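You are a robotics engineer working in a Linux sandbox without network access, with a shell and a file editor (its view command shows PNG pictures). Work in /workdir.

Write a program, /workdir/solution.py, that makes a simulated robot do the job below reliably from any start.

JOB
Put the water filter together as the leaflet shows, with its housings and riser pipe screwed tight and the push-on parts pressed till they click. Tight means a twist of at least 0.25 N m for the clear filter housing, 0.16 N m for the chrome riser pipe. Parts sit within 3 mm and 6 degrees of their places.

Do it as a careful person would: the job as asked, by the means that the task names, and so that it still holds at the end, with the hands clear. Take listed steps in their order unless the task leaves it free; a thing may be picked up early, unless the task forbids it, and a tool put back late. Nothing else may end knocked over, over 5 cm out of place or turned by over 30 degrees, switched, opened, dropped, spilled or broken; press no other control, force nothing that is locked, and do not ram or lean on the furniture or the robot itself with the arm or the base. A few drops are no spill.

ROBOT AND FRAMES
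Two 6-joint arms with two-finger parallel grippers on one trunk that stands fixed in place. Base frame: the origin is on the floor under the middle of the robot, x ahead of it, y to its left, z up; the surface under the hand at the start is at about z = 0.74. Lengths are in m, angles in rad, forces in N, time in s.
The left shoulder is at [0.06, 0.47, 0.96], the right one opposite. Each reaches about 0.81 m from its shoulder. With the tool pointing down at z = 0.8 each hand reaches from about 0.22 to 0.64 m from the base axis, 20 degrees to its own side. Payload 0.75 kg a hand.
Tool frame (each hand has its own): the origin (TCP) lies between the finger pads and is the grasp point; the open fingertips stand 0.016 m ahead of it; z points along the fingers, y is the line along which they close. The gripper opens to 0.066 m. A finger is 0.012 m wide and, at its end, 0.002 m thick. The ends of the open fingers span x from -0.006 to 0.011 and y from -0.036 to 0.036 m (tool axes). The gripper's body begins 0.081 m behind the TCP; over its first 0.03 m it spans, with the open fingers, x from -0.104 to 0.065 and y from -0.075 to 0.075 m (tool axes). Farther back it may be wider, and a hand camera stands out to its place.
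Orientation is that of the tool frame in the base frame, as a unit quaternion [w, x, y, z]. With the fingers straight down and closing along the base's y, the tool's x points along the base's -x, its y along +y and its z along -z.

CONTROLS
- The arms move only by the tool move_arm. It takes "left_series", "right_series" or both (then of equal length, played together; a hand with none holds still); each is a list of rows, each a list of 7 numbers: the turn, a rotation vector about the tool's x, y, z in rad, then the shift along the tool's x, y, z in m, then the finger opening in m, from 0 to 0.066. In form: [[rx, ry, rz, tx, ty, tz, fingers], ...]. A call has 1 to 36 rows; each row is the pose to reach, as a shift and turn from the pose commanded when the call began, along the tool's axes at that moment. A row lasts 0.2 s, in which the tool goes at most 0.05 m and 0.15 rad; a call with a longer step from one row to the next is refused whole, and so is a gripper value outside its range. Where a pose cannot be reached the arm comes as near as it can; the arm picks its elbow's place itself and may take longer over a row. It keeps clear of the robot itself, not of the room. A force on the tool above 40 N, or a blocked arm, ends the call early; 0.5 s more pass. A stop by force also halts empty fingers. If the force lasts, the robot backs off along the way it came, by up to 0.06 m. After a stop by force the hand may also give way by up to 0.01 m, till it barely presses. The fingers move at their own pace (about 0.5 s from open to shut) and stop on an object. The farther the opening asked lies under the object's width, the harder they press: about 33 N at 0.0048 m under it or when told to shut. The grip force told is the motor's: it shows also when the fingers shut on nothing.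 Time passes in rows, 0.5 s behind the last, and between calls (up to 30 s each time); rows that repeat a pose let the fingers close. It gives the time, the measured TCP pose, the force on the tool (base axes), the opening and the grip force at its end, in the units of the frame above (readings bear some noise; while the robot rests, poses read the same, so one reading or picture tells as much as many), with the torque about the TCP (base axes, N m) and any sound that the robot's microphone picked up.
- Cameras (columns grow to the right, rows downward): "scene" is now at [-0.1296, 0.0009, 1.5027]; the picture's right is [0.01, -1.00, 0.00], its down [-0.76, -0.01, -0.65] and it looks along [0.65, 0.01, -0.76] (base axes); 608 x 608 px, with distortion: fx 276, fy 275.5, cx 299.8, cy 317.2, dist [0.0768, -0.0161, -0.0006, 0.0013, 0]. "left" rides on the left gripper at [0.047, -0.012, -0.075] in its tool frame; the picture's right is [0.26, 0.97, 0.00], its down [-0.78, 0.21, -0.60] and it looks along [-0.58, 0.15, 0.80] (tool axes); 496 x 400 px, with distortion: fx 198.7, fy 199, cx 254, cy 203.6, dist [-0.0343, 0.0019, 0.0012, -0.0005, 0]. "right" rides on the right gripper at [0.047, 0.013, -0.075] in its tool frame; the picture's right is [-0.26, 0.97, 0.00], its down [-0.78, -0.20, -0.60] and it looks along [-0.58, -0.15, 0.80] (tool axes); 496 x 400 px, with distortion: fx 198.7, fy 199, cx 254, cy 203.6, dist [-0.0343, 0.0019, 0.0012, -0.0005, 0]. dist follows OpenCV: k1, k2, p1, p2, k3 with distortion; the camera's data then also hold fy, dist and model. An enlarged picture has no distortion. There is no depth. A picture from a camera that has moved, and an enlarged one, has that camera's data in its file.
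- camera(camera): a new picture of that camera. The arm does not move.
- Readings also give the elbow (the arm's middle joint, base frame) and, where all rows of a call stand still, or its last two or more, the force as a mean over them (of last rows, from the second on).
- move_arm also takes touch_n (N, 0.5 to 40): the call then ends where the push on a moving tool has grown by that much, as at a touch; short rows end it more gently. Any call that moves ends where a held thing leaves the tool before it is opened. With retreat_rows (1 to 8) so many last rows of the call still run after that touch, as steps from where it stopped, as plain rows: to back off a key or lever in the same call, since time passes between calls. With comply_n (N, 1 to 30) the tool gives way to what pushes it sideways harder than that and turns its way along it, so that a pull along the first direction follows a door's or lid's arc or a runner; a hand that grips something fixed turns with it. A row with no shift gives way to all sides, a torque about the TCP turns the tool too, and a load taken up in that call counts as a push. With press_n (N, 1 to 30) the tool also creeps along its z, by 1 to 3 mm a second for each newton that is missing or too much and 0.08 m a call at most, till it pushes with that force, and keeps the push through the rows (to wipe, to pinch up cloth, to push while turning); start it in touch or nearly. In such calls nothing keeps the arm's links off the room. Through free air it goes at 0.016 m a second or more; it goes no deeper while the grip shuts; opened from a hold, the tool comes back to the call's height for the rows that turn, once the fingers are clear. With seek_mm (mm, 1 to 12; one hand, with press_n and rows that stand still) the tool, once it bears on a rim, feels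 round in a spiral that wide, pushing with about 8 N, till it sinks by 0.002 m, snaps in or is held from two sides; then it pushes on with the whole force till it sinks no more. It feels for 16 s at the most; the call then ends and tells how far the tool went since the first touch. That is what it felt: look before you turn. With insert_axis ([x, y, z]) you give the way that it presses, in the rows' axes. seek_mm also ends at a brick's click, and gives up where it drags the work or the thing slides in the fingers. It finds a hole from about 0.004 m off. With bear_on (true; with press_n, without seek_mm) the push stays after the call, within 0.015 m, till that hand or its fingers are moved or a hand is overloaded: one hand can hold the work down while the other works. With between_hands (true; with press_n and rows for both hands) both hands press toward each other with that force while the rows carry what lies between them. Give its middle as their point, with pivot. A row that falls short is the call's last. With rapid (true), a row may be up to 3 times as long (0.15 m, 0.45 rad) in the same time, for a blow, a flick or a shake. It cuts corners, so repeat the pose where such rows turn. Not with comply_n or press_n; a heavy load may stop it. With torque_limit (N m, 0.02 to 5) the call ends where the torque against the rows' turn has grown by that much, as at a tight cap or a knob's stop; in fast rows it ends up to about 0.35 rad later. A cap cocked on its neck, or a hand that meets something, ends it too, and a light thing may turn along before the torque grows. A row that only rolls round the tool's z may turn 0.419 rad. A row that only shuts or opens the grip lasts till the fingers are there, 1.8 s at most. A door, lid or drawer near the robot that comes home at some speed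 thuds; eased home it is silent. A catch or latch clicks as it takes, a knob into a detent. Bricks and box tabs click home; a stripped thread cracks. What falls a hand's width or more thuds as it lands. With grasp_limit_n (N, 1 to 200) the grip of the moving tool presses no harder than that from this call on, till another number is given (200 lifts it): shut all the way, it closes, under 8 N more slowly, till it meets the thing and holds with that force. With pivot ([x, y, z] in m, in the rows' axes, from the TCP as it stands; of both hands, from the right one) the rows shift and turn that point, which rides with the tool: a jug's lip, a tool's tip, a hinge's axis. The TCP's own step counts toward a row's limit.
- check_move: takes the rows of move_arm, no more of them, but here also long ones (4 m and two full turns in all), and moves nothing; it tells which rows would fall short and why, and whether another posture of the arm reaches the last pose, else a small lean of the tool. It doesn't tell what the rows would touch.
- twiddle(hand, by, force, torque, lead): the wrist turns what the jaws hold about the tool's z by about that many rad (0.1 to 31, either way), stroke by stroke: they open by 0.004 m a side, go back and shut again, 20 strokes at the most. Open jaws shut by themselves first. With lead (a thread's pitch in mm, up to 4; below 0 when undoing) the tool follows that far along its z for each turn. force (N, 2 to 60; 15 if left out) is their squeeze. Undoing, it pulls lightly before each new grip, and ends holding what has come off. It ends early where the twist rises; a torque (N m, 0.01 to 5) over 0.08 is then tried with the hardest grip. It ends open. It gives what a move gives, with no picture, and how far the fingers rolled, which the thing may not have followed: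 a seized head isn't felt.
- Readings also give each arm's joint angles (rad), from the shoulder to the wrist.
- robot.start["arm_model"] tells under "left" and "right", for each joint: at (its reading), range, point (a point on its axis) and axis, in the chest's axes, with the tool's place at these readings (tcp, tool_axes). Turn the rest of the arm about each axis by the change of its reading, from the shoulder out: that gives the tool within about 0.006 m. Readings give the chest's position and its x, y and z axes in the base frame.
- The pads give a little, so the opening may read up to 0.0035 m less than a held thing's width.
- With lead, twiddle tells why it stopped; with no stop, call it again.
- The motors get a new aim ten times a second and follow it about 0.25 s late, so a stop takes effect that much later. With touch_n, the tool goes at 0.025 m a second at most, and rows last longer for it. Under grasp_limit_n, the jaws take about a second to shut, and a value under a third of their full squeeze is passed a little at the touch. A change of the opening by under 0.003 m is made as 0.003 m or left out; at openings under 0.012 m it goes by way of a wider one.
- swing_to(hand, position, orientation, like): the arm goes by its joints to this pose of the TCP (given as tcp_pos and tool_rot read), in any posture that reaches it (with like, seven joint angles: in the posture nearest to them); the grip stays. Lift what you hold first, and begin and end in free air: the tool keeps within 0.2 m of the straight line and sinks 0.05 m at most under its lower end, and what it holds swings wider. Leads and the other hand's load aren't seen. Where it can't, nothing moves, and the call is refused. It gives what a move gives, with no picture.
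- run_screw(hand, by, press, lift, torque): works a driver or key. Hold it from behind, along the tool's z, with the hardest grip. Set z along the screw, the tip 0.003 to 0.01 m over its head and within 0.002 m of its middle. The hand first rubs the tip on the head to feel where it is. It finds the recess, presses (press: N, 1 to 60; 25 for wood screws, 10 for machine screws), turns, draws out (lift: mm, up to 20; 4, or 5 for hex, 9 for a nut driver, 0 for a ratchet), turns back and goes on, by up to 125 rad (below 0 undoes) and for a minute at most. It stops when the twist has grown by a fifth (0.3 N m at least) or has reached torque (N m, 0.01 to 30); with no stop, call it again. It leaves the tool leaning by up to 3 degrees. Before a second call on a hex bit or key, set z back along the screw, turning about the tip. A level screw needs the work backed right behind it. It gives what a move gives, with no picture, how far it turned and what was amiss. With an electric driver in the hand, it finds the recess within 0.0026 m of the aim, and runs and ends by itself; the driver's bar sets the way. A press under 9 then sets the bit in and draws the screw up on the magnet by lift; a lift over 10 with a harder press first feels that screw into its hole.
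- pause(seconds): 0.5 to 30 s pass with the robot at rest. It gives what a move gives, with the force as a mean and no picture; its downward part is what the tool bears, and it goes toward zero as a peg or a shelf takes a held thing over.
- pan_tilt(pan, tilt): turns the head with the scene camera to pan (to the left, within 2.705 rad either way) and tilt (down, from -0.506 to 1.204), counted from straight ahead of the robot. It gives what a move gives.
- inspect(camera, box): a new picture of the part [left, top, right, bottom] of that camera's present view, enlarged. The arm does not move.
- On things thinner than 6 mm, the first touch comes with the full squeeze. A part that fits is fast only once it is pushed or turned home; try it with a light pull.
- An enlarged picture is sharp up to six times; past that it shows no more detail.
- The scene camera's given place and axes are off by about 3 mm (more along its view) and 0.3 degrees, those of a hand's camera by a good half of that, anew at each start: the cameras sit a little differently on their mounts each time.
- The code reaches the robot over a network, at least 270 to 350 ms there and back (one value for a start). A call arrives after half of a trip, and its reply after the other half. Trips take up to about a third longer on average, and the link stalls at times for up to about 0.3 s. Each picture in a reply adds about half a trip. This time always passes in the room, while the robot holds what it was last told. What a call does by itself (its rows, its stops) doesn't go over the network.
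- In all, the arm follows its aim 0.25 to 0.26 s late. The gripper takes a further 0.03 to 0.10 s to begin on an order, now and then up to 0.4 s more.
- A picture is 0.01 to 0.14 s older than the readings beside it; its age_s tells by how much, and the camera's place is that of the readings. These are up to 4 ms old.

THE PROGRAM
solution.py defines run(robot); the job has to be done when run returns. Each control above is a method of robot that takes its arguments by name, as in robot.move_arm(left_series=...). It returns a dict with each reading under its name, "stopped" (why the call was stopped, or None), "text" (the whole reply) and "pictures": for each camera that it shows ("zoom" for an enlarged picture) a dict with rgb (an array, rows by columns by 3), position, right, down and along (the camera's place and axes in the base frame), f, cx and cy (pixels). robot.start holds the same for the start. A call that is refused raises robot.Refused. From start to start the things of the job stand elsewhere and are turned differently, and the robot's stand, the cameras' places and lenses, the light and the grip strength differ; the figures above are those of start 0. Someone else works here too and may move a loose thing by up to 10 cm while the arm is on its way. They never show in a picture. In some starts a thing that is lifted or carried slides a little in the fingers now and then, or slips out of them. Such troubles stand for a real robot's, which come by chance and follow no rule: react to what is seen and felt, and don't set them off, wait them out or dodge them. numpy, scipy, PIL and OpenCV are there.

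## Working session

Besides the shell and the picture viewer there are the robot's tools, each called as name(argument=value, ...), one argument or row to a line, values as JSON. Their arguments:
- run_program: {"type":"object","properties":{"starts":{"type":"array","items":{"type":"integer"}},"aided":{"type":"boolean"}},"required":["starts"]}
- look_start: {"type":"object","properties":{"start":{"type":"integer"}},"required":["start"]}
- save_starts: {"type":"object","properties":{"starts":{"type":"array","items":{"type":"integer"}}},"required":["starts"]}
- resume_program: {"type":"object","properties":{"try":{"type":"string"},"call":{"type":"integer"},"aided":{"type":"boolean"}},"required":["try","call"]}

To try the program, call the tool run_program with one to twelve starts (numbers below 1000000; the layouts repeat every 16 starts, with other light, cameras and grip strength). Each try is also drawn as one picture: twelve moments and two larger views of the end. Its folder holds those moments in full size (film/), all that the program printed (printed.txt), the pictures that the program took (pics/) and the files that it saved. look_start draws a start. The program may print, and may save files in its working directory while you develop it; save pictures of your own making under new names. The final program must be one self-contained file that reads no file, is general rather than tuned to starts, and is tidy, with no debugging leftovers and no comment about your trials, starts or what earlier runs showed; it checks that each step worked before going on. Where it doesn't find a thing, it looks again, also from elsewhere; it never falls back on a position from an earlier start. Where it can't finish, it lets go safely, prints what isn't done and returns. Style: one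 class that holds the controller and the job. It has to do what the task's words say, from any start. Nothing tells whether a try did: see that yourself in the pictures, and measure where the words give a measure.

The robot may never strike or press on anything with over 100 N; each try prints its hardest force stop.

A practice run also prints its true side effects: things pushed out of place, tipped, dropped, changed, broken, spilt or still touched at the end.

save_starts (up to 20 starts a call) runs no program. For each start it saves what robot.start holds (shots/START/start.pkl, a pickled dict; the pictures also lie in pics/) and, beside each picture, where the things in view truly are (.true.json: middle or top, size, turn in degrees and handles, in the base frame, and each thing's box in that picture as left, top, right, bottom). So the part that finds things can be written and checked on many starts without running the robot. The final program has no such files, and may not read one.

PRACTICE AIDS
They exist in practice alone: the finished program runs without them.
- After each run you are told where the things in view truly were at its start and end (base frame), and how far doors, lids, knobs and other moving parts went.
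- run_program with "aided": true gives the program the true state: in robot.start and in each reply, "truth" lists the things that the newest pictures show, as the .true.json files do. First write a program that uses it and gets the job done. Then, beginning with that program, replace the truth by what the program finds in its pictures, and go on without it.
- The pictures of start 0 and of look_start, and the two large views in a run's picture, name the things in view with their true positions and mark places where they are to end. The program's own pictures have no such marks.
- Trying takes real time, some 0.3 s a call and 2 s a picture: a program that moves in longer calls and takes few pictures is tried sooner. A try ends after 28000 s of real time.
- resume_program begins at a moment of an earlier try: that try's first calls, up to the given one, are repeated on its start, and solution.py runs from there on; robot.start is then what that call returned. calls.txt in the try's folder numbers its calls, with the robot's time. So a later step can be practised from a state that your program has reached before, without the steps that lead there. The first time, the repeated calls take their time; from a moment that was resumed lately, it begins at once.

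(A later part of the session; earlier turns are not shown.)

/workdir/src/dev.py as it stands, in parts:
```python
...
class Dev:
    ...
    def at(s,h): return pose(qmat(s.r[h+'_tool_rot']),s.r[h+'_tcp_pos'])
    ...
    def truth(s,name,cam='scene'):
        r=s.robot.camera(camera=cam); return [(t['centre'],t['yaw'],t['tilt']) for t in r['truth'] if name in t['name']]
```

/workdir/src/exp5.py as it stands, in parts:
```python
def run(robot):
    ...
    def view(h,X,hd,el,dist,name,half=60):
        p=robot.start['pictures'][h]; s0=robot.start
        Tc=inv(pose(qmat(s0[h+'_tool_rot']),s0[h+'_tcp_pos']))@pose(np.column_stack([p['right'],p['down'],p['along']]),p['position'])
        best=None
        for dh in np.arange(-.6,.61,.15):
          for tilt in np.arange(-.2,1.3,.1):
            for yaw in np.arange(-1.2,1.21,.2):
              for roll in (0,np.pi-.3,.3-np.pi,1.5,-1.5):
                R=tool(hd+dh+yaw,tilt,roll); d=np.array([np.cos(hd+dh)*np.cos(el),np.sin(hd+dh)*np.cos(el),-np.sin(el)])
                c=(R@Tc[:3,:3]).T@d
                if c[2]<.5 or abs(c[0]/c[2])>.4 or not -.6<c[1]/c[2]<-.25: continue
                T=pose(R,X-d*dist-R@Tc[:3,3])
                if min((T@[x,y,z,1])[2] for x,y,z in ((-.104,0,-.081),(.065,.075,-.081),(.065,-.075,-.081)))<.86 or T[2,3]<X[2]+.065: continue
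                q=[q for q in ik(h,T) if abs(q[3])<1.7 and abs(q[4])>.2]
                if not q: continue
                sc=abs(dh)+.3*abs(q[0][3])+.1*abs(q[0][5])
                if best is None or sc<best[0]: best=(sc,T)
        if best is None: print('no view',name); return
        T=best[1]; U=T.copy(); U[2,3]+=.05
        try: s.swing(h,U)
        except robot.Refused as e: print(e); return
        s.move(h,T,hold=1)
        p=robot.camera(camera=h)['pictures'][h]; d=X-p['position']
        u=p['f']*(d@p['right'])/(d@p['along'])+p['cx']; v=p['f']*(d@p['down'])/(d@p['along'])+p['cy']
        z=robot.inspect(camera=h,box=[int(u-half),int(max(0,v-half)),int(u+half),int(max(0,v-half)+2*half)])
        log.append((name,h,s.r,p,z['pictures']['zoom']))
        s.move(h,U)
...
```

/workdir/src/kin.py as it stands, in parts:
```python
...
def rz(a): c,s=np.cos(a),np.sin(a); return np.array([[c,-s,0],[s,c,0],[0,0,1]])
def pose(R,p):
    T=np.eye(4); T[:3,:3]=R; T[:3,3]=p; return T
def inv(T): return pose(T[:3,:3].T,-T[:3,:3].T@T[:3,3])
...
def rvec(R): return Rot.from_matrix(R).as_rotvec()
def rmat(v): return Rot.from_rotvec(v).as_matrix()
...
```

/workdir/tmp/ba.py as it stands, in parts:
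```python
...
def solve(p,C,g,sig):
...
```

View /workdir/tmp/b.png

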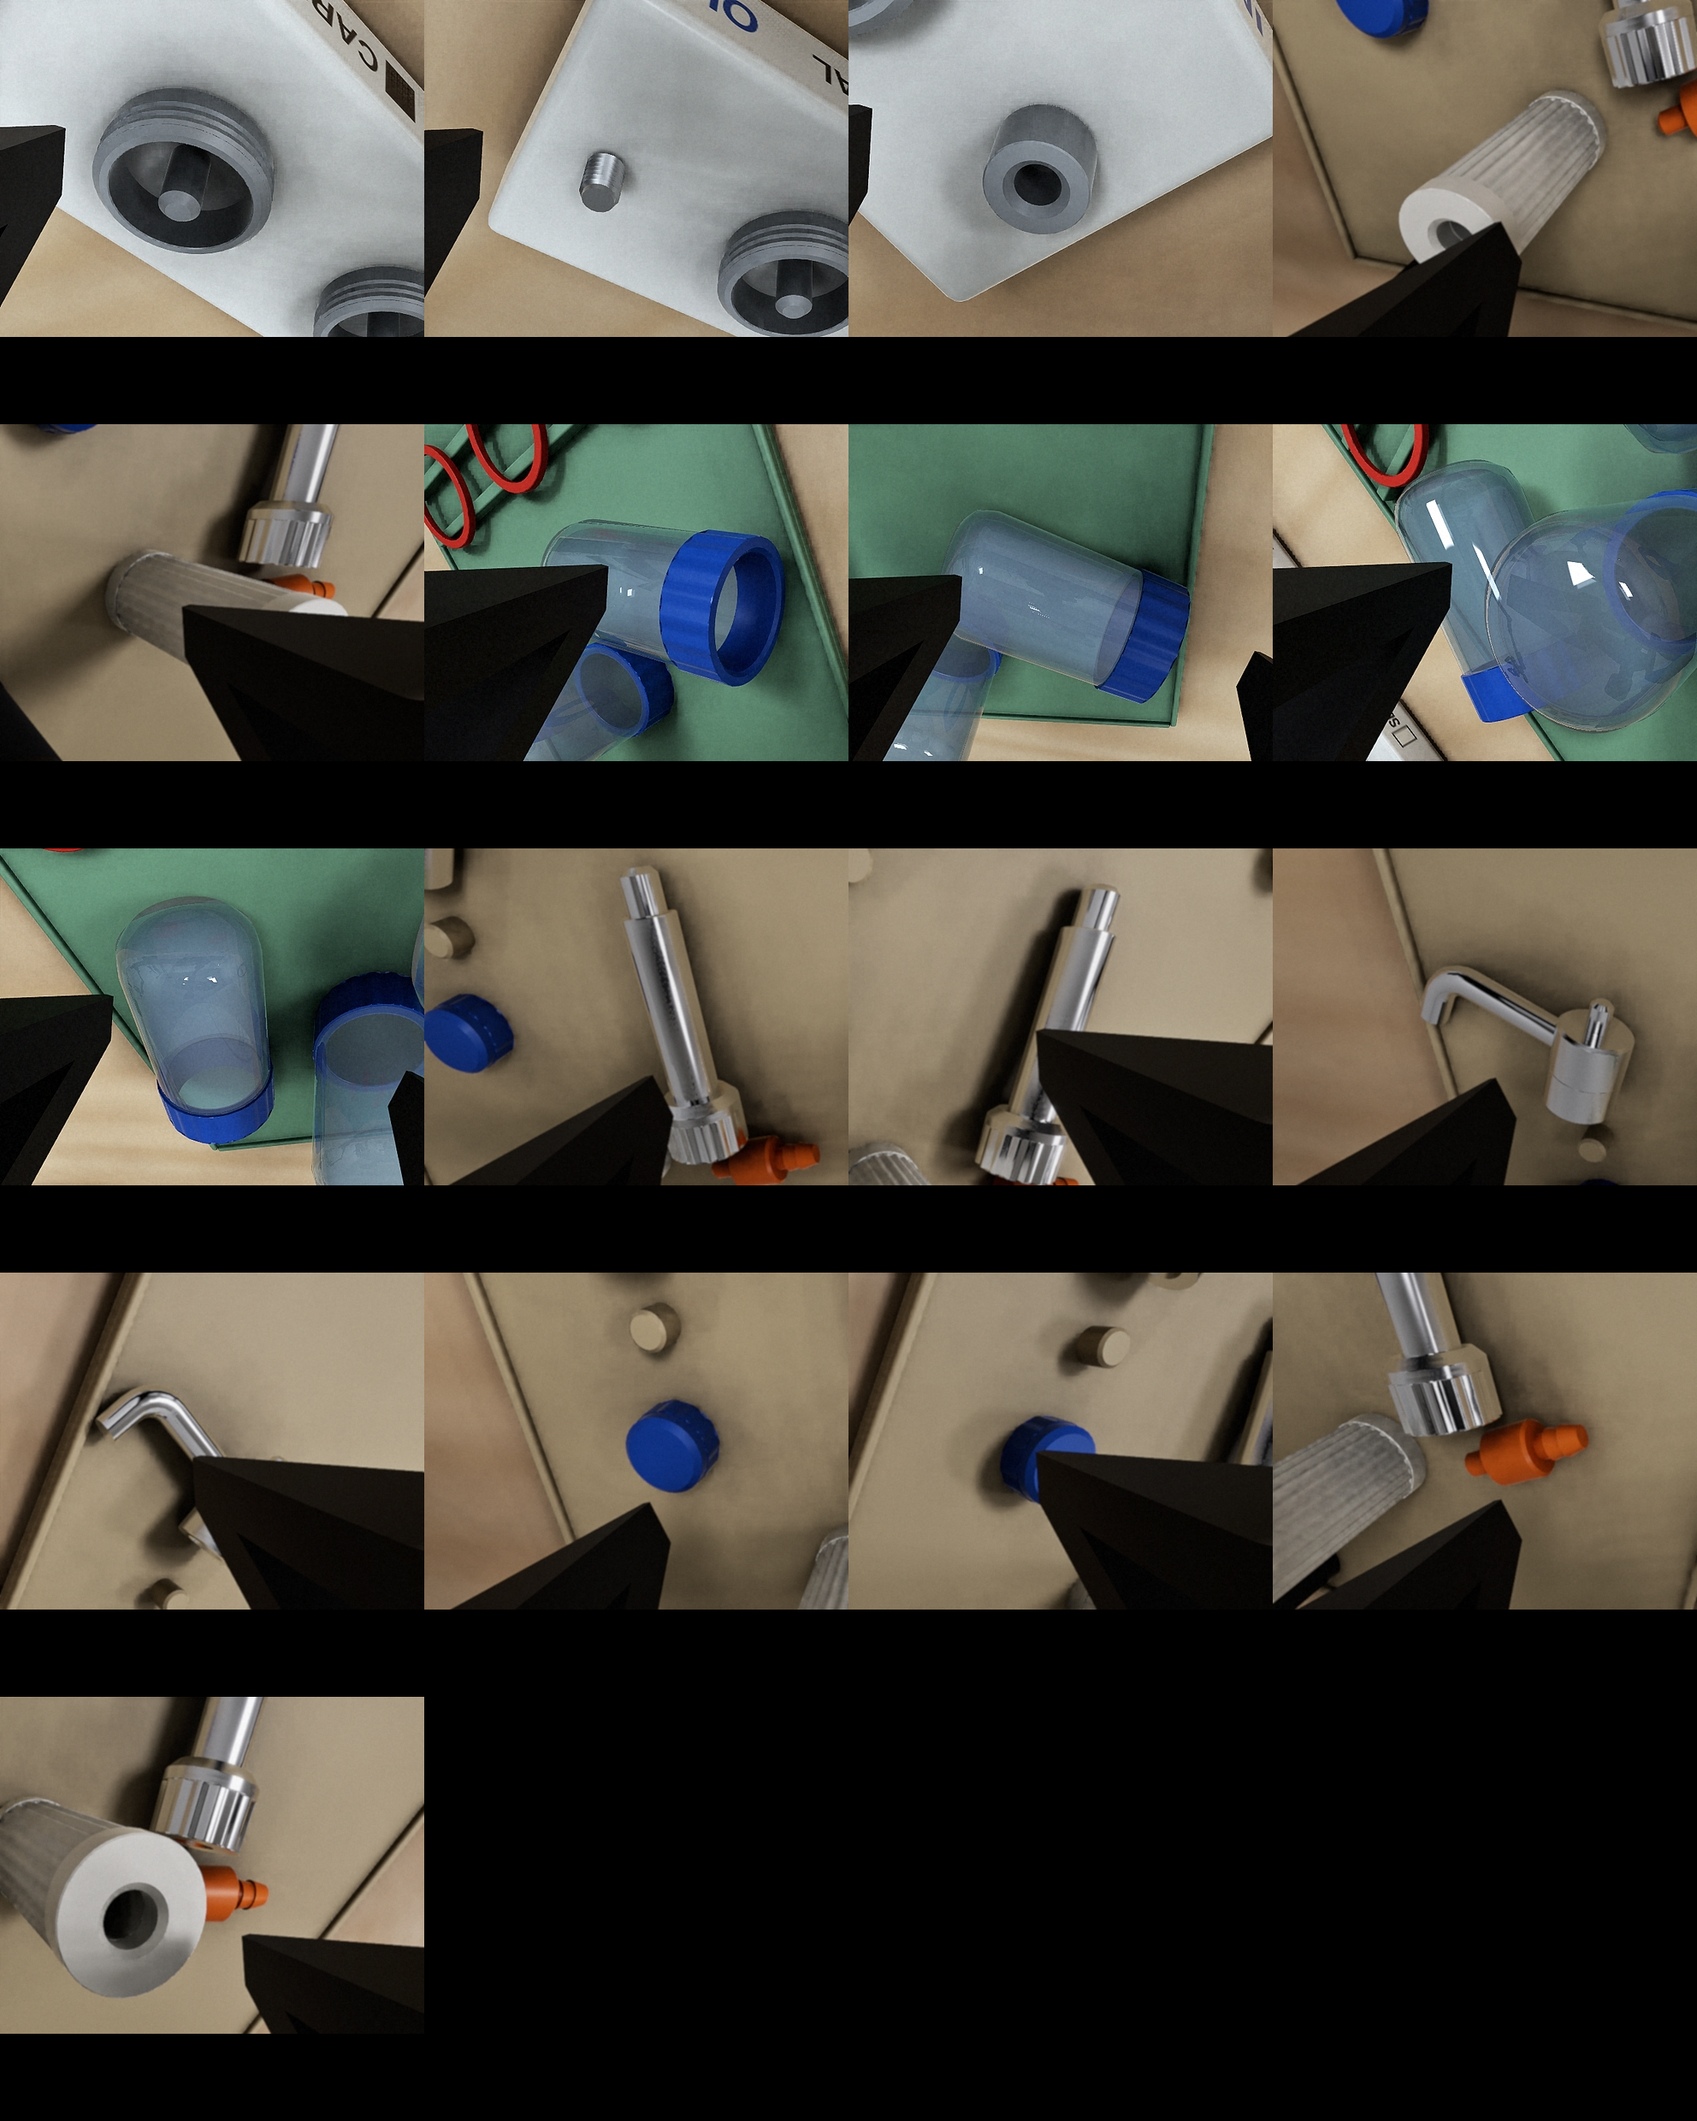

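```bash
cd /workdir; cat > src/vis1.py <<'EOF'
from kin import *
from scipy.ndimage import gaussian_filter1d
def campose(p):
    R=np.column_stack([p['right'],p['down'],p['along']]); U,_,V=np.linalg.svd(R); return pose(U@V,p['position'])
def apply(T,X): return X@T[:3,:3].T+T[:3,3]
def unit(v): return v/(np.linalg.norm(v,axis=-1,keepdims=True)+1e-12)
def proj(p,c):
    z=np.maximum(c[...,2],1e-3); x,y=c[...,0]/z,c[...,1]/z
    if p.get('dist') is not None:
        k1,k2,p1,p2,k3=p['dist']; r=np.minimum(x*x+y*y,4); k=1+r*(k1+r*(k2+r*k3))
        x,y=x*k+2*p1*x*y+p2*(r+2*x*x),y*k+p1*(r+2*y*y)+2*p2*x*y
    return np.stack([p['f']*x+p['cx'],p.get('fy',p['f'])*y+p['cy']],-1)
def delta(x): return pose(rmat(x[:3]),x[3:6])
SUB=(np.arange(4)+.5)/4
def lathe(profile,creases=(),at=np.eye(4),counts=None):
    "profile: (r,z) in mm from the bottom of the axis round the outside to its top"
    pr=np.array(profile,float)/1000; z0=pr[:,1].min()-.001
    solid=np.zeros((int((pr[:,1].max()-z0)*4000)+5,int(pr[:,0].max()*4000)+5),np.uint8)
    cv2.fillPoly(solid,[np.round((pr-[0,z0])*4000).astype(np.int32)],1)
    solid=cv2.erode(solid,np.ones((3,3)))>0
    d=np.diff(pr,axis=0); ln=np.linalg.norm(d,axis=1)
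    counts=counts or (np.maximum(8,np.round(pr[:,0]*2*np.pi/.006)).astype(int),np.round(ln/.006).astype(int))
    return dict(pr=pr,n=np.c_[d[:,1],-d[:,0]]/ln[:,None],solid=solid,z0=z0,at=at,creases=creases,counts=counts)
def lathe_edges(L,eye):
    e=apply(inv(L['at']),eye); pr,nn=L['pr'],L['n']; out=[]
    def ring(a): return np.stack([np.cos(a),np.sin(a),0*a],-1)
    Z=np.array([0,0,1.])
    for k in range(1,len(pr)-1):
        n=L['counts'][0][k]; u=ring((np.arange(n)[:,None]+SUB)*2*np.pi/n); P=pr[k,0]*u+pr[k,1]*Z; v=unit(e-P).mean(1); um=unit(u.mean(1))
        f=[((nn[j,0]*um+nn[j,1]*Z)*v).sum(1) for j in (k-1,k)]
        convex=nn[k-1,0]*nn[k,1]-nn[k-1,1]*nn[k,0]>0
        contour=(f[0]*f[1]<0)&convex; crease=(f[0]>0)&(f[1]>0)&(k in L['creases'])
        m=nn[k-1]+nn[k]; out.append((P,np.cross(Z,u),m[0]*u+m[1]*Z,contour|crease,contour))
    for k in range(len(pr)-1):
        n=L['counts'][1][k]
        if n==0 or nn[k,0]<.3: continue
        c=(pr[k,0]-nn[k,1]*(e[2]-pr[k,1])/nn[k,0])/max(np.hypot(e[0],e[1]),1e-6)
        t=((np.arange(n)[:,None]+SUB)/n)[...,None]; rz_=pr[k]+t*(pr[k+1]-pr[k])
        for s in (-1,1):
            u=ring(np.arctan2(e[1],e[0])+s*np.arccos(np.clip(c,-1,1))); P=rz_[...,:1]*u+rz_[...,1:]*Z
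            ok=np.full(n,abs(c)<.98); out.append((P,0*P+nn[k,0]*Z-nn[k,1]*u,0*P+nn[k,0]*u+nn[k,1]*Z,ok,ok))
    P,T,N,ok,contour=[np.concatenate(a) for a in zip(*out)]; R=L['at'][:3,:3]
    return apply(L['at'],P),T@R.T,N@R.T,ok,contour
def inside(L,X):
    X=apply(inv(L['at']),X); i=np.round((X[...,2]-L['z0'])*4000).astype(int); j=np.round(np.hypot(X[...,0],X[...,1])*4000).astype(int); S=L['solid']
    return S[np.clip(i,0,len(S)-1),np.minimum(j,S.shape[1]-1)]
def slab_edges(g,eye):
    a,b,h,r=g; out=[]
    for half,side,u,N in ((a,b,[1,0,0],[0,1,0]),(a,b,[1,0,0],[0,-1,0]),(b,a,[0,1,0],[1,0,0]),(b,a,[0,1,0],[-1,0,0])):
        u,N=np.array(u,float),np.array(N,float); n=50 if half>.1 else 14; A=N*(side-r)+[0,0,h-r]
        e=eye-A; e-=u*(e@u); D=np.linalg.norm(e); e/=D; w=np.cross(u,e); w*=np.sign(w@N); o=r/D*e+np.sqrt(1-(r/D)**2)*w
        P=A+r*o+u*((np.arange(n)[:,None]+SUB)/n*2-1)[...,None]*(half-.005); ok=np.full(n,o[2]>0)
        out.append((P,0*P+u,0*P+o,ok,ok))
    return [np.concatenate(a) for a in zip(*out)]
STEPS=np.r_[np.arange(1,8),np.geomspace(8,130,22)][:,None,None]/1000
def edges(shape,eye):
    parts=[lathe_edges(L,eye) for L in shape['lathes']]+([slab_edges(shape['slab'],eye)] if 'slab' in shape else [])
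    P,T,N,ok,contour=[np.concatenate(a) for a in zip(*parts)]
    M=P[ok][:,1:3].mean(1); X=M+STEPS*unit(eye-M); hid=np.zeros(len(M),bool)
    for L in shape['lathes']: hid|=inside(L,X).any(0)
    ok[ok]=~hid
    return P,T,N,ok,contour
MIX=np.array([[.2,.25,.15],[.7,-.7,0],[.4,.4,-.8]],np.float32)
def feat(p):
    if 'feat' not in p: p['feat']=p['rgb'].astype(np.float32)@MIX.T
    return p['feat']
def image_edges(p,C,shape):
    "C: pose of the shape in the camera"
    P,T,N,ok,contour=edges(shape,inv(C)[:3,3]); c=apply(C,P); uv=proj(p,c)
    t=proj(p,c+1e-4*T@C[:3,:3].T)-uv; ok&=np.linalg.norm(t,axis=2).min(1)>.25e-4*p['f']/np.abs(c[:,0,2]); t=unit(t); n=np.stack([t[...,1],-t[...,0]],-1)
    n*=np.sign(((proj(p,c+1e-4*N@C[:3,:3].T)-uv)*n).sum((1,2))+1e-12)[:,None,None]
    H,W=p['rgb'].shape[:2]; ok&=((uv>3)&(uv<[W-4,H-4])).all((1,2))&(c[:,0,2]>.02)
    if 'mask' in p: ok&=~p['mask'][np.clip(uv[...,1].astype(int),0,H-1),np.clip(uv[...,0].astype(int),0,W-1)].any(1)
    return P,uv,n,ok,contour
def profile(p,uv,n,L,blur=.7):
    s=np.arange(-L,L+.25,.5); q=(uv[:,:,None]+s[:,None]*n[:,:,None]).astype(np.float32).reshape(-1,len(s),2)
    v=cv2.remap(feat(p),q,None,cv2.INTER_LINEAR,borderMode=cv2.BORDER_REPLICATE).reshape(len(uv),4,len(s),3).mean(1)
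    return s,gaussian_filter1d(v,blur*2,axis=1,order=1,mode='nearest')*2
def peaks(s,g,sigma):
    m=np.linalg.norm(g,axis=2); top=(m[:,1:-1]>=m[:,:-2])&(m[:,1:-1]>m[:,2:])
    sc=top*np.sqrt(m[:,1:-1])*np.exp(-.5*(s[1:-1]/sigma)**2); k=sc.argmax(1)+1; r=np.arange(len(k))
    a,b,c=m[r,k-1],m[r,k],m[r,k+1]
    return s[k]+.25*np.clip((a-c)/(a-2*b+c-1e-9),-1,1),b*top[r,k-1]
def shifts(p,uv,n,reach,blur):
    key=('grad',blur)
    if key not in p:
        f=cv2.GaussianBlur(feat(p),(0,0),blur); p[key]=np.stack([cv2.Sobel(f,-1,1,0),cv2.Sobel(f,-1,0,1)],-1)*(blur/8)
        if 'mask' in p: p[key][p['mask']]=0
    G=p[key]; H,W=G.shape[:2]; a=np.arange(-reach,reach+.1,blur); S=np.stack(np.meshgrid(a,a),-1).reshape(-1,2)
    q=np.round(uv[None,:,1::2]+S[:,None,None]).astype(int); g=G[np.clip(q[...,1],0,H-1),np.clip(q[...,0],0,W-1)]
    m=np.linalg.norm(np.einsum('sgkcd,gkd->sgc',g,n[:,1::2].astype(np.float32)),axis=2)/2
    return S,(m/(m+8)).sum(1)
def refine(p,C,shape,sig,C0=None,rounds=((8,4),(6,2.5),(4,1.5),(3,1),(3,.8))):
    "perturbation in the camera frame"
    C0=C if C0 is None else C0
    for L,sg in rounds:
        P,uv,n,ok,_=image_edges(p,C,shape); P,uv,n=P[ok],uv[ok],n[ok]
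        if len(P)<10: return C,0,0,np.eye(6)
        off,m=peaks(*profile(p,uv,n,L),sg); c=apply(C,P)
        J=np.array([((proj(p,apply(delta(e*1e-5),c))-uv)*n).sum(2).mean(1)/1e-5 for e in np.eye(6)]).T
        D=C@inv(C0); x0=np.r_[rvec(D[:3,:3]),D[:3,3]]; x=np.zeros(6)
        for it in range(5):
            r=off-J@x; w=m/(m+8)/(1+(r/(sg*.5))**2)/(sg*.5)**2
            A=J.T@(J*w[:,None])+np.diag(1/sig**2); x=np.linalg.solve(A,J.T@(w*off)-x0/sig**2)
        C=delta(x)@C
    return C,(m/(m+8)*np.exp(-.5*(r/.6)**2)).sum(),len(m),np.linalg.inv(A)
def locate(p,C,shape,reach,sig):
    cands=[]
    for roll in (-.06,-.03,0,.03,.06):
        D=delta(np.array([0,0,roll,0,0,0]))@C; P,uv,n,ok,_=image_edges(p,D,shape)
        S,sc=shifts(p,uv[ok],n[ok],reach,2); k=sc.argmax(); c=apply(D,P[ok]).reshape(-1,3)[::4]; u=proj(p,c)
        J=np.array([(proj(p,apply(delta(e*1e-5),c))-u).ravel()/1e-5 for e in np.eye(6)]).T
        x=np.linalg.solve(J.T@J/900+np.diag(1/sig**2),J.T@np.tile(S[k],len(c))/900)
        cands.append((sc[k],delta(x)@D))
    cands.sort(key=lambda c:-c[0])
    return max((refine(p,D,shape,sig,C) for _,D in cands[:3]),key=lambda r:r[1])
def draw(p,C,shape,k=1,im=None):
    P,uv,n,ok,contour=image_edges(p,C,shape)
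    im=cv2.resize(p['rgb'],None,fx=k,fy=k,interpolation=cv2.INTER_CUBIC) if im is None else im
    for u,c in zip(uv[ok],contour[ok]):
        for v in u: im[int(round((v[1]+.5)*k-.5)),int(round((v[0]+.5)*k-.5))]=(255,0,0) if c else (255,255,0)
    return im
EOF
cat > tmp/ba2.py <<'EOF'
import sys; sys.path.insert(0,'/workdir/src')
from vis1 import *
import pickle,json,glob
from PIL import Image
from scipy.optimize import least_squares
np.set_printoptions(precision=2,suppress=True,linewidth=170)
G=dict(pitch=78,h=32,rin=18.5,zb=48,rtop=20,rout=21.7,zout=46,rsp=4.2,zsp=48,sx=-136,rso=10,rsi=6.5,rsh=4.7,zsh=45,zso=47,tx=138,rst=5,zst=43,rho=2.5,b=45)
CN={}
def base(g):
    g=type('G',(),g); at=lambda x:pose(np.eye(3),[x/1000,0,0]); Ls=[]
    def add(n,pr,cr,x): L=lathe(pr,cr,at(x),CN.get(n)); CN[n]=L['counts']; Ls.append(L)
    for k in (-1,0,1): add('b',[(0,g.h),(g.rout,g.h),(g.rout,g.zout),(g.rtop,g.zb),(g.rin,g.zb),(g.rin,g.h+1),(5,g.h+1),(5,g.zsp-1),(g.rsp,g.zsp),(0,g.zsp)],(4,8),k*g.pitch)
    add('s',[(0,g.h),(g.rso,g.h),(g.rso,g.zso),(g.rsi,g.zso),(g.rsh,g.zsh),(g.rsh,g.h+1),(0,g.h+1)],(4,),g.sx)
    add('t',[(0,g.h),(g.rst,g.h),(g.rst,g.zst),(g.rst-1,g.zst+1),(0,g.zst+1)],(),g.tx)
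    return dict(lathes=Ls,slab=np.array([158,g.b,g.h,g.rho])/1000)
def fmask(ps): return cv2.dilate((np.percentile([p['rgb'].max(2) for p in ps],90,axis=0)<90).astype(np.uint8),np.ones((9,9)))>0
if __name__=='__main__':
    sh=base(G); V=[]; sig=np.array([.05]*3+[.007]*3)
    Lg=pickle.load(open('/workdir/data/exp1.pkl','rb')); B=pose(rz(np.radians(-168)),[.436,.074,.74])
    cams=[r['pictures']['left'] for t,r,T in Lg if t=='cam']; mask=fmask(cams)
    import time;t0=time.time()
    for p in cams:
        p['mask']=mask; C,sc,n,_=locate(p,inv(campose(p))@B,sh,30,sig); V.append([p,C]); print(round(sc,1),n)
    print(time.time()-t0)
    for l in pickle.load(open('/workdir/data/exp5.pkl','rb'))[0][:3]:
        p=l[3]; p['mask']=mask; C=locate(p,inv(campose(p))@B,sh,30,sig)[0]; z=l[4]; z['mask']=cv2.dilate((cv2.blur(z['rgb'].max(2),(25,25))<22).astype(np.uint8),np.ones((41,41)))>0
        C,sc,n,_=refine(z,inv(campose(z))@campose(p)@C,sh,sig/10); V.append([z,C]); print('z',sc,n)
    for i in range(16):
        f=sorted(glob.glob(f'/workdir/data/ov{i}/pics/*_zoom.png'))[0]; p=json.load(open(f[:-3]+'json')); p['rgb']=np.array(Image.open(f))[...,:3]
        t=json.load(open(f'/workdir/data/ov{i}/truth.json'))[0]; Bi=pose(rz(np.radians(t['yaw'])),[*t['centre'][:2],.74])
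        if i%2==0: C,sc,n,_=locate(p,inv(campose(p))@Bi,sh,30,np.array([.006]*3+[.004]*3)); V.append([p,C]); print('s',sc,n)
    names=list(G); g0=np.array(list(G.values()),float); g=g0.copy()
    for it in range(4):
        O=[]; sh=base(dict(zip(names,g)))
        for p,C in V:
            P,uv,n,ok,_=image_edges(p,C,sh); off,m=peaks(*profile(p,uv,n,5),2.5 if it<2 else 1.2); ok&=m>4
            O.append((ok,uv+off[:,None,None]*n,n))
        def pts(sh,eye): return np.concatenate([lathe_edges(L,eye)[0] for L in sh['lathes']]+[slab_edges(sh['slab'],eye)[0]])
        def rs(sh,j,D): p,C=V[j]; ok,q,n=O[j]; D=D@C; return ((proj(p,apply(D,pts(sh,inv(D)[:3,3])))-q)*n).sum(2).mean(1)[ok]
        r0=[rs(sh,j,np.eye(4)) for j in range(len(V))]; N=np.r_[0,np.cumsum([len(r) for r in r0])]; J=np.zeros((N[-1],len(g)+6*len(V)))
        for k in range(len(g)):
            s2=base(dict(zip(names,g+.01*np.eye(len(g))[k]))); J[:,k]=np.concatenate([(rs(s2,j,np.eye(4))-r0[j])/.01 for j in range(len(V))])
        for j in range(len(V)):
            for k in range(6): J[N[j]:N[j+1],len(g)+6*j+k]=(rs(sh,j,delta(np.eye(6)[k]*1e-5))-r0[j])/1e-2
        r0=np.concatenate(r0); x=np.zeros(J.shape[1]); pw=np.r_[np.full(len(g),.3),np.full(6*len(V),1e-3)]; pw[0]=1e4
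        for _ in range(8):
            w=1/(1+((r0+J@x)/.35)**2)/.35**2; A=J.T@(J*w[:,None])+np.diag(pw); x=np.linalg.solve(A,-J.T@(w*r0)-pw*np.r_[g-g0,np.zeros(6*len(V))])
        g=g+x[:len(g)]
        for j,v in enumerate(V): v[1]=delta(x[len(g)+6*j:][:6]*1e-3)@v[1]
        print(dict(zip(names,g.round(2).tolist())),np.median(abs(r0+J@x)))
    sh=base(dict(zip(names,g)))
    W=Image.new('RGB',(1984,1300))
    for k,j in enumerate([0,3,6,9,12,13,14,11]): W.paste(Image.fromarray(draw(*V[j],sh)),(k%4*496,k//4*400))
    for k,j in enumerate([15,16,17]): W.paste(Image.fromarray(draw(*V[j],sh)),(k*620,800))
    W.save('/workdir/tmp/a.png')
EOF
time python3 tmp/ba2.py
```

```text
112.7 238
89.2 232
55.4 125
89.6 204
63.2 159
67.1 183
126.6 300
77.3 231
76.8 193
91.2 190
71.2 165
113.9 236
4.895626068115234
z 23.647553050527772 89
z 18.920954177747348 64
z 17.19467005551343 35
s 115.15319586872766 280
s 141.56358883252017 328
s 108.221368395786 277
s 102.8957053496782 284
s 103.98216482652217 278
s 101.34228383193721 282
s 112.1171014270183 278
s 102.06389882735877 277
{'pitch': 78.0, 'h': 33.72, 'rin': 18.18, 'zb': 48.11, 'rtop': 17.99, 'rout': 21.37, 'zout': 44.51, 'rsp': 5.0, 'zsp': 48.77, 'sx': -135.88, 'rso': 9.98, 'rsi': 5.66, 'rsh': 4.44, 'zsh': 44.97, 'zso': 46.59, 'tx': 138.07, 'rst': 5.05, 'zst': 42.46, 'rho': 5.82, 'b': 45.13} 0.17381209586256444
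{'pitch': 78.0, 'h': 33.71, 'rin': 18.5, 'zb': 48.0, 'rtop': 20.0, 'rout': 21.34, 'zout': 44.58, 'rsp': 5.04, 'zsp': 48.71, 'sx': -135.85, 'rso': 9.99, 'rsi': 5.67, 'rsh': 4.46, 'zsh': 44.9, 'zso': 46.61, 'tx': 138.02, 'rst': 5.07, 'zst': 42.57, 'rho': 5.86, 'b': 45.12} 0.09787082720074902
{'pitch': 78.0, 'h': 33.57, 'rin': 18.29, 'zb': 48.03, 'rtop': 18.98, 'rout': 21.29, 'zout': 45.03, 'rsp': 5.05, 'zsp': 48.64, 'sx': -135.93, 'rso': 9.99, 'rsi': 5.69, 'rsh': 4.47, 'zsh': 44.82, 'zso': 46.55, 'tx': 138.11, 'rst': 5.1, 'zst': 42.39, 'rho': 5.55, 'b': 45.11} 0.1560995512071604
{'pitch': 78.0, 'h': 33.69, 'rin': 18.22, 'zb': 48.08, 'rtop': 18.12, 'rout': 21.34, 'zout': 44.57, 'rsp': 5.04, 'zsp': 48.7, 'sx': -135.89, 'rso': 9.98, 'rsi': 5.69, 'rsh': 4.47, 'zsh': 44.86, 'zso': 46.61, 'tx': 138.1, 'rst': 5.09, 'zst': 42.48, 'rho': 5.75, 'b': 45.11} 0.14389037418812384
real	0m26.294s
user	0m25.742s
sys	0m0.492s
```

View /workdir/tmp/a.png

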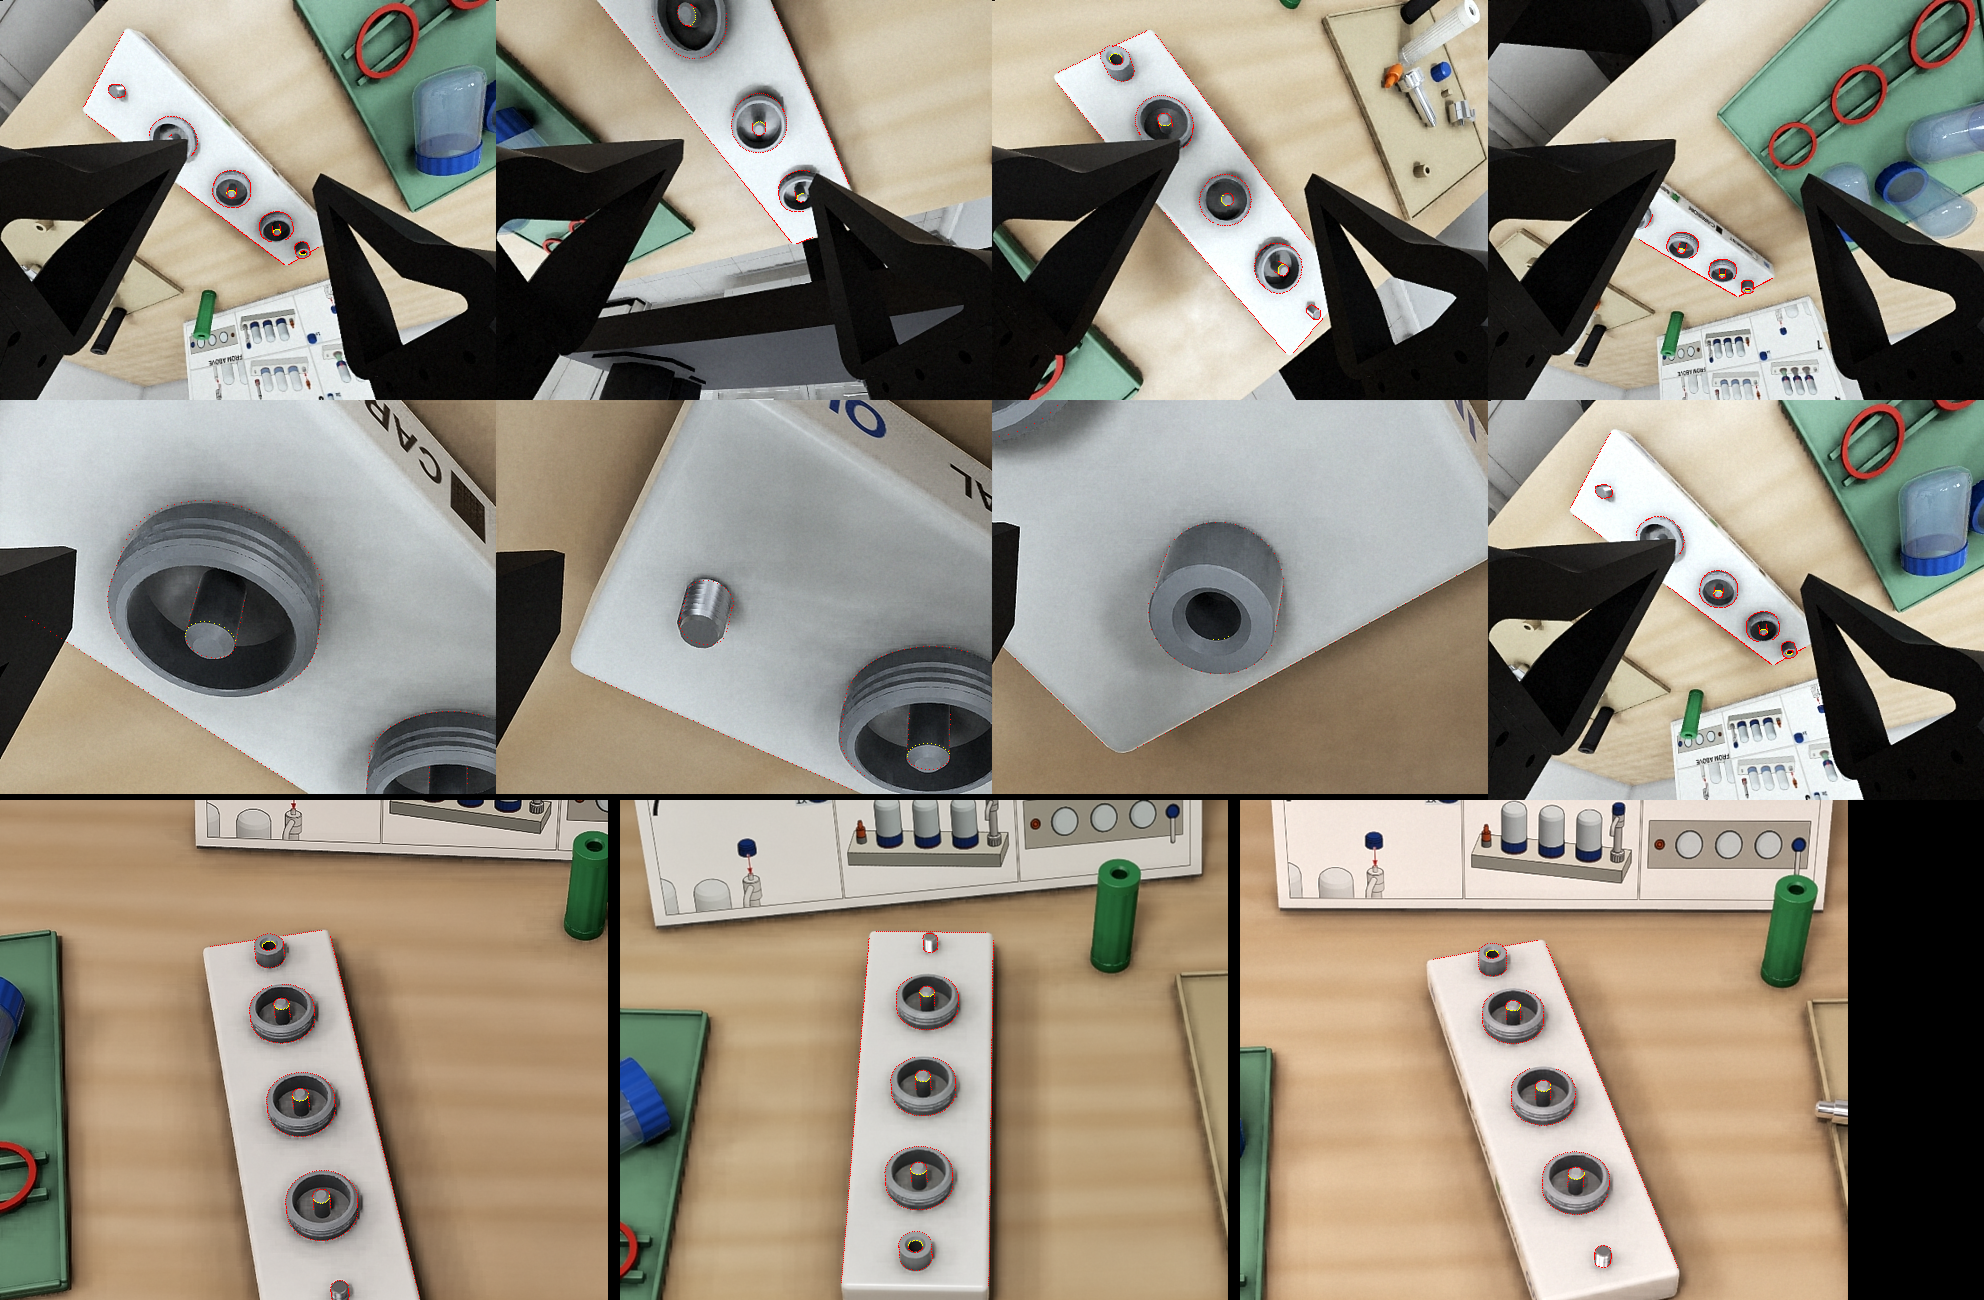

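```bash
cd /workdir; python3 -c "
from PIL import Image
import pickle,numpy as np
L,tr=pickle.load(open('data/exp5.pkl','rb'))
im=(np.clip((L[0][4]['rgb'][90:310,95:335]/190.)**.8,0,1)*255).astype(np.uint8)
Image.fromarray(im).resize((960,880),Image.BICUBIC).save('tmp/b.png')
"
```

```text
(no output)
```

View /workdir/tmp/b.png

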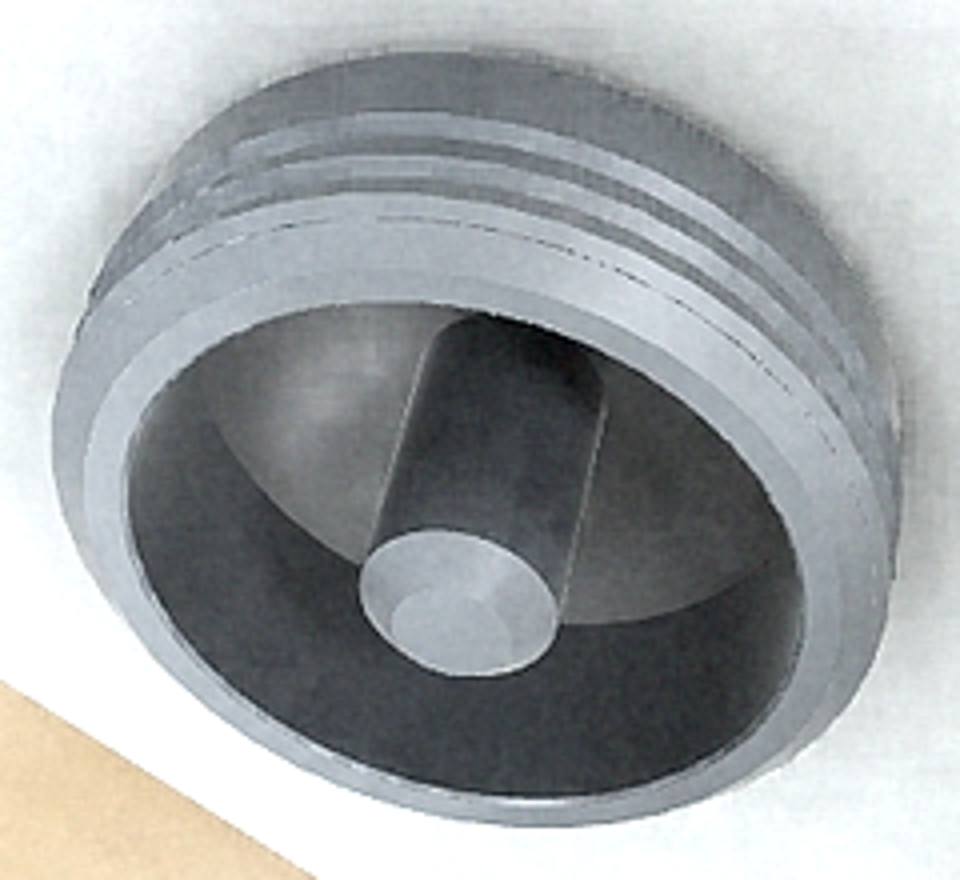

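```bash
cd /workdir; python3 - <<'EOF'
s=open('tmp/ba2.py').read()
s=s.replace("G=dict(pitch=78,h=32,rin=18.5,zb=48,rtop=20,rout=21.7,zout=46,rsp=4.2,zsp=48,sx=-136,rso=10,rsi=6.5,rsh=4.7,zsh=45,zso=47,tx=138,rst=5,zst=43,rho=2.5,b=45)","G=dict(pitch=78,h=30,rin=17.5,zb=44,rout=21.3,zout=41,rsp=5,zsp=46,sx=-136,rso=10,rsh=4.5,zsh=41,zso=43,tx=138,rst=5,zst=40,rho=4,b=45)")
s=s.replace("(g.rtop,g.zb),(g.rin,g.zb),(g.rin,g.h+1),(5,g.h+1),(5,g.zsp-1),(g.rsp,g.zsp),(0,g.zsp)],(4,8)","(19,g.zb),(g.rin,g.zb),(g.rin,g.h),(g.rsp,g.h),(g.rsp,g.zsp),(3,g.zsp+2),(0,g.zsp+2)],(4,7)")
s=s.replace("[(0,g.h),(g.rout,g.h)","[(0,g.h-1),(g.rout,g.h-1),(g.rout,g.h)").replace("(4,7)","(5,8)").replace("(g.rsi,g.zso)","(6.5,g.zso)").replace("(g.rst-1,g.zst+1),(0,g.zst+1)","(g.rst-2,g.zst+2),(0,g.zst+2)")
s=s.replace("if i%2==0: C","if 1: C").replace("; print('s',sc,n)","").replace("; print(round(sc,1),n)","")
s=s[:s.index("    W=Image.new")]+"""    print('z of origin',[round((campose(p)@C)[2,3]*1e3-740,1) for p,C in V[15:]],np.mean([(campose(p)@C)[2,3]*1e3-740 for p,C in V[15:]]))
    W=Image.new('RGB',(1500,700))
    W.paste(Image.fromarray(draw(*V[12],sh,3)[270:950,280:1020]),(0,0)); W.paste(Image.fromarray(draw(*V[13],sh,3)[450:800,480:800]),(750,0)); W.paste(Image.fromarray(draw(*V[14],sh,3)[330:850,420:920]),(1050,0))
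    W.save('/workdir/tmp/a.png')
"""
open('tmp/ba2.py','w').write(s)
EOF
time python3 tmp/ba2.py
```

```text
5.095517158508301
z 33.832556675119655 90
z 29.515843461640767 64
z 17.828408230286204 33
{'pitch': 77.99, 'h': 29.54, 'rin': 17.15, 'zb': 41.41, 'rout': 21.24, 'zout': 39.71, 'rsp': 4.95, 'zsp': 43.56, 'sx': -135.93, 'rso': 9.93, 'rsh': 4.39, 'zsh': 39.78, 'zso': 41.54, 'tx': 137.98, 'rst': 5.11, 'zst': 37.62, 'rho': 7.47, 'b': 45.2} 0.1291029147945397
{'pitch': 78.0, 'h': 31.08, 'rin': 17.16, 'zb': 42.8, 'rout': 21.3, 'zout': 40.99, 'rsp': 4.95, 'zsp': 45.0, 'sx': -135.98, 'rso': 9.9, 'rsh': 4.42, 'zsh': 41.22, 'zso': 43.01, 'tx': 138.02, 'rst': 5.1, 'zst': 39.02, 'rho': 7.58, 'b': 45.21} 0.11142625218079269
{'pitch': 77.99, 'h': 31.04, 'rin': 17.16, 'zb': 42.7, 'rout': 21.33, 'zout': 40.86, 'rsp': 4.95, 'zsp': 44.9, 'sx': -135.98, 'rso': 9.91, 'rsh': 4.42, 'zsh': 41.12, 'zso': 42.89, 'tx': 138.02, 'rst': 5.12, 'zst': 38.9, 'rho': 7.68, 'b': 45.22} 0.10763159652650653
{'pitch': 77.99, 'h': 31.09, 'rin': 17.16, 'zb': 42.73, 'rout': 21.34, 'zout': 40.87, 'rsp': 4.96, 'zsp': 44.93, 'sx': -135.99, 'rso': 9.91, 'rsh': 4.42, 'zsh': 41.15, 'zso': 42.92, 'tx': 138.03, 'rst': 5.11, 'zst': 38.93, 'rho': 7.71, 'b': 45.22} 0.10688126785602405
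z of origin [np.float64(1.3), np.float64(2.0), np.float64(0.4), np.float64(5.7), np.float64(-0.6), np.float64(-3.0), np.float64(5.3), np.float64(3.2), np.float64(-3.6), np.float64(5.7), np.float64(3.2), np.float64(0.9), np.float64(-0.6), np.float64(10.0), np.float64(2.3), np.float64(-5.4)] 1.6809883263890981
real	0m33.955s
user	0m33.706s
sys	0m0.483s
```

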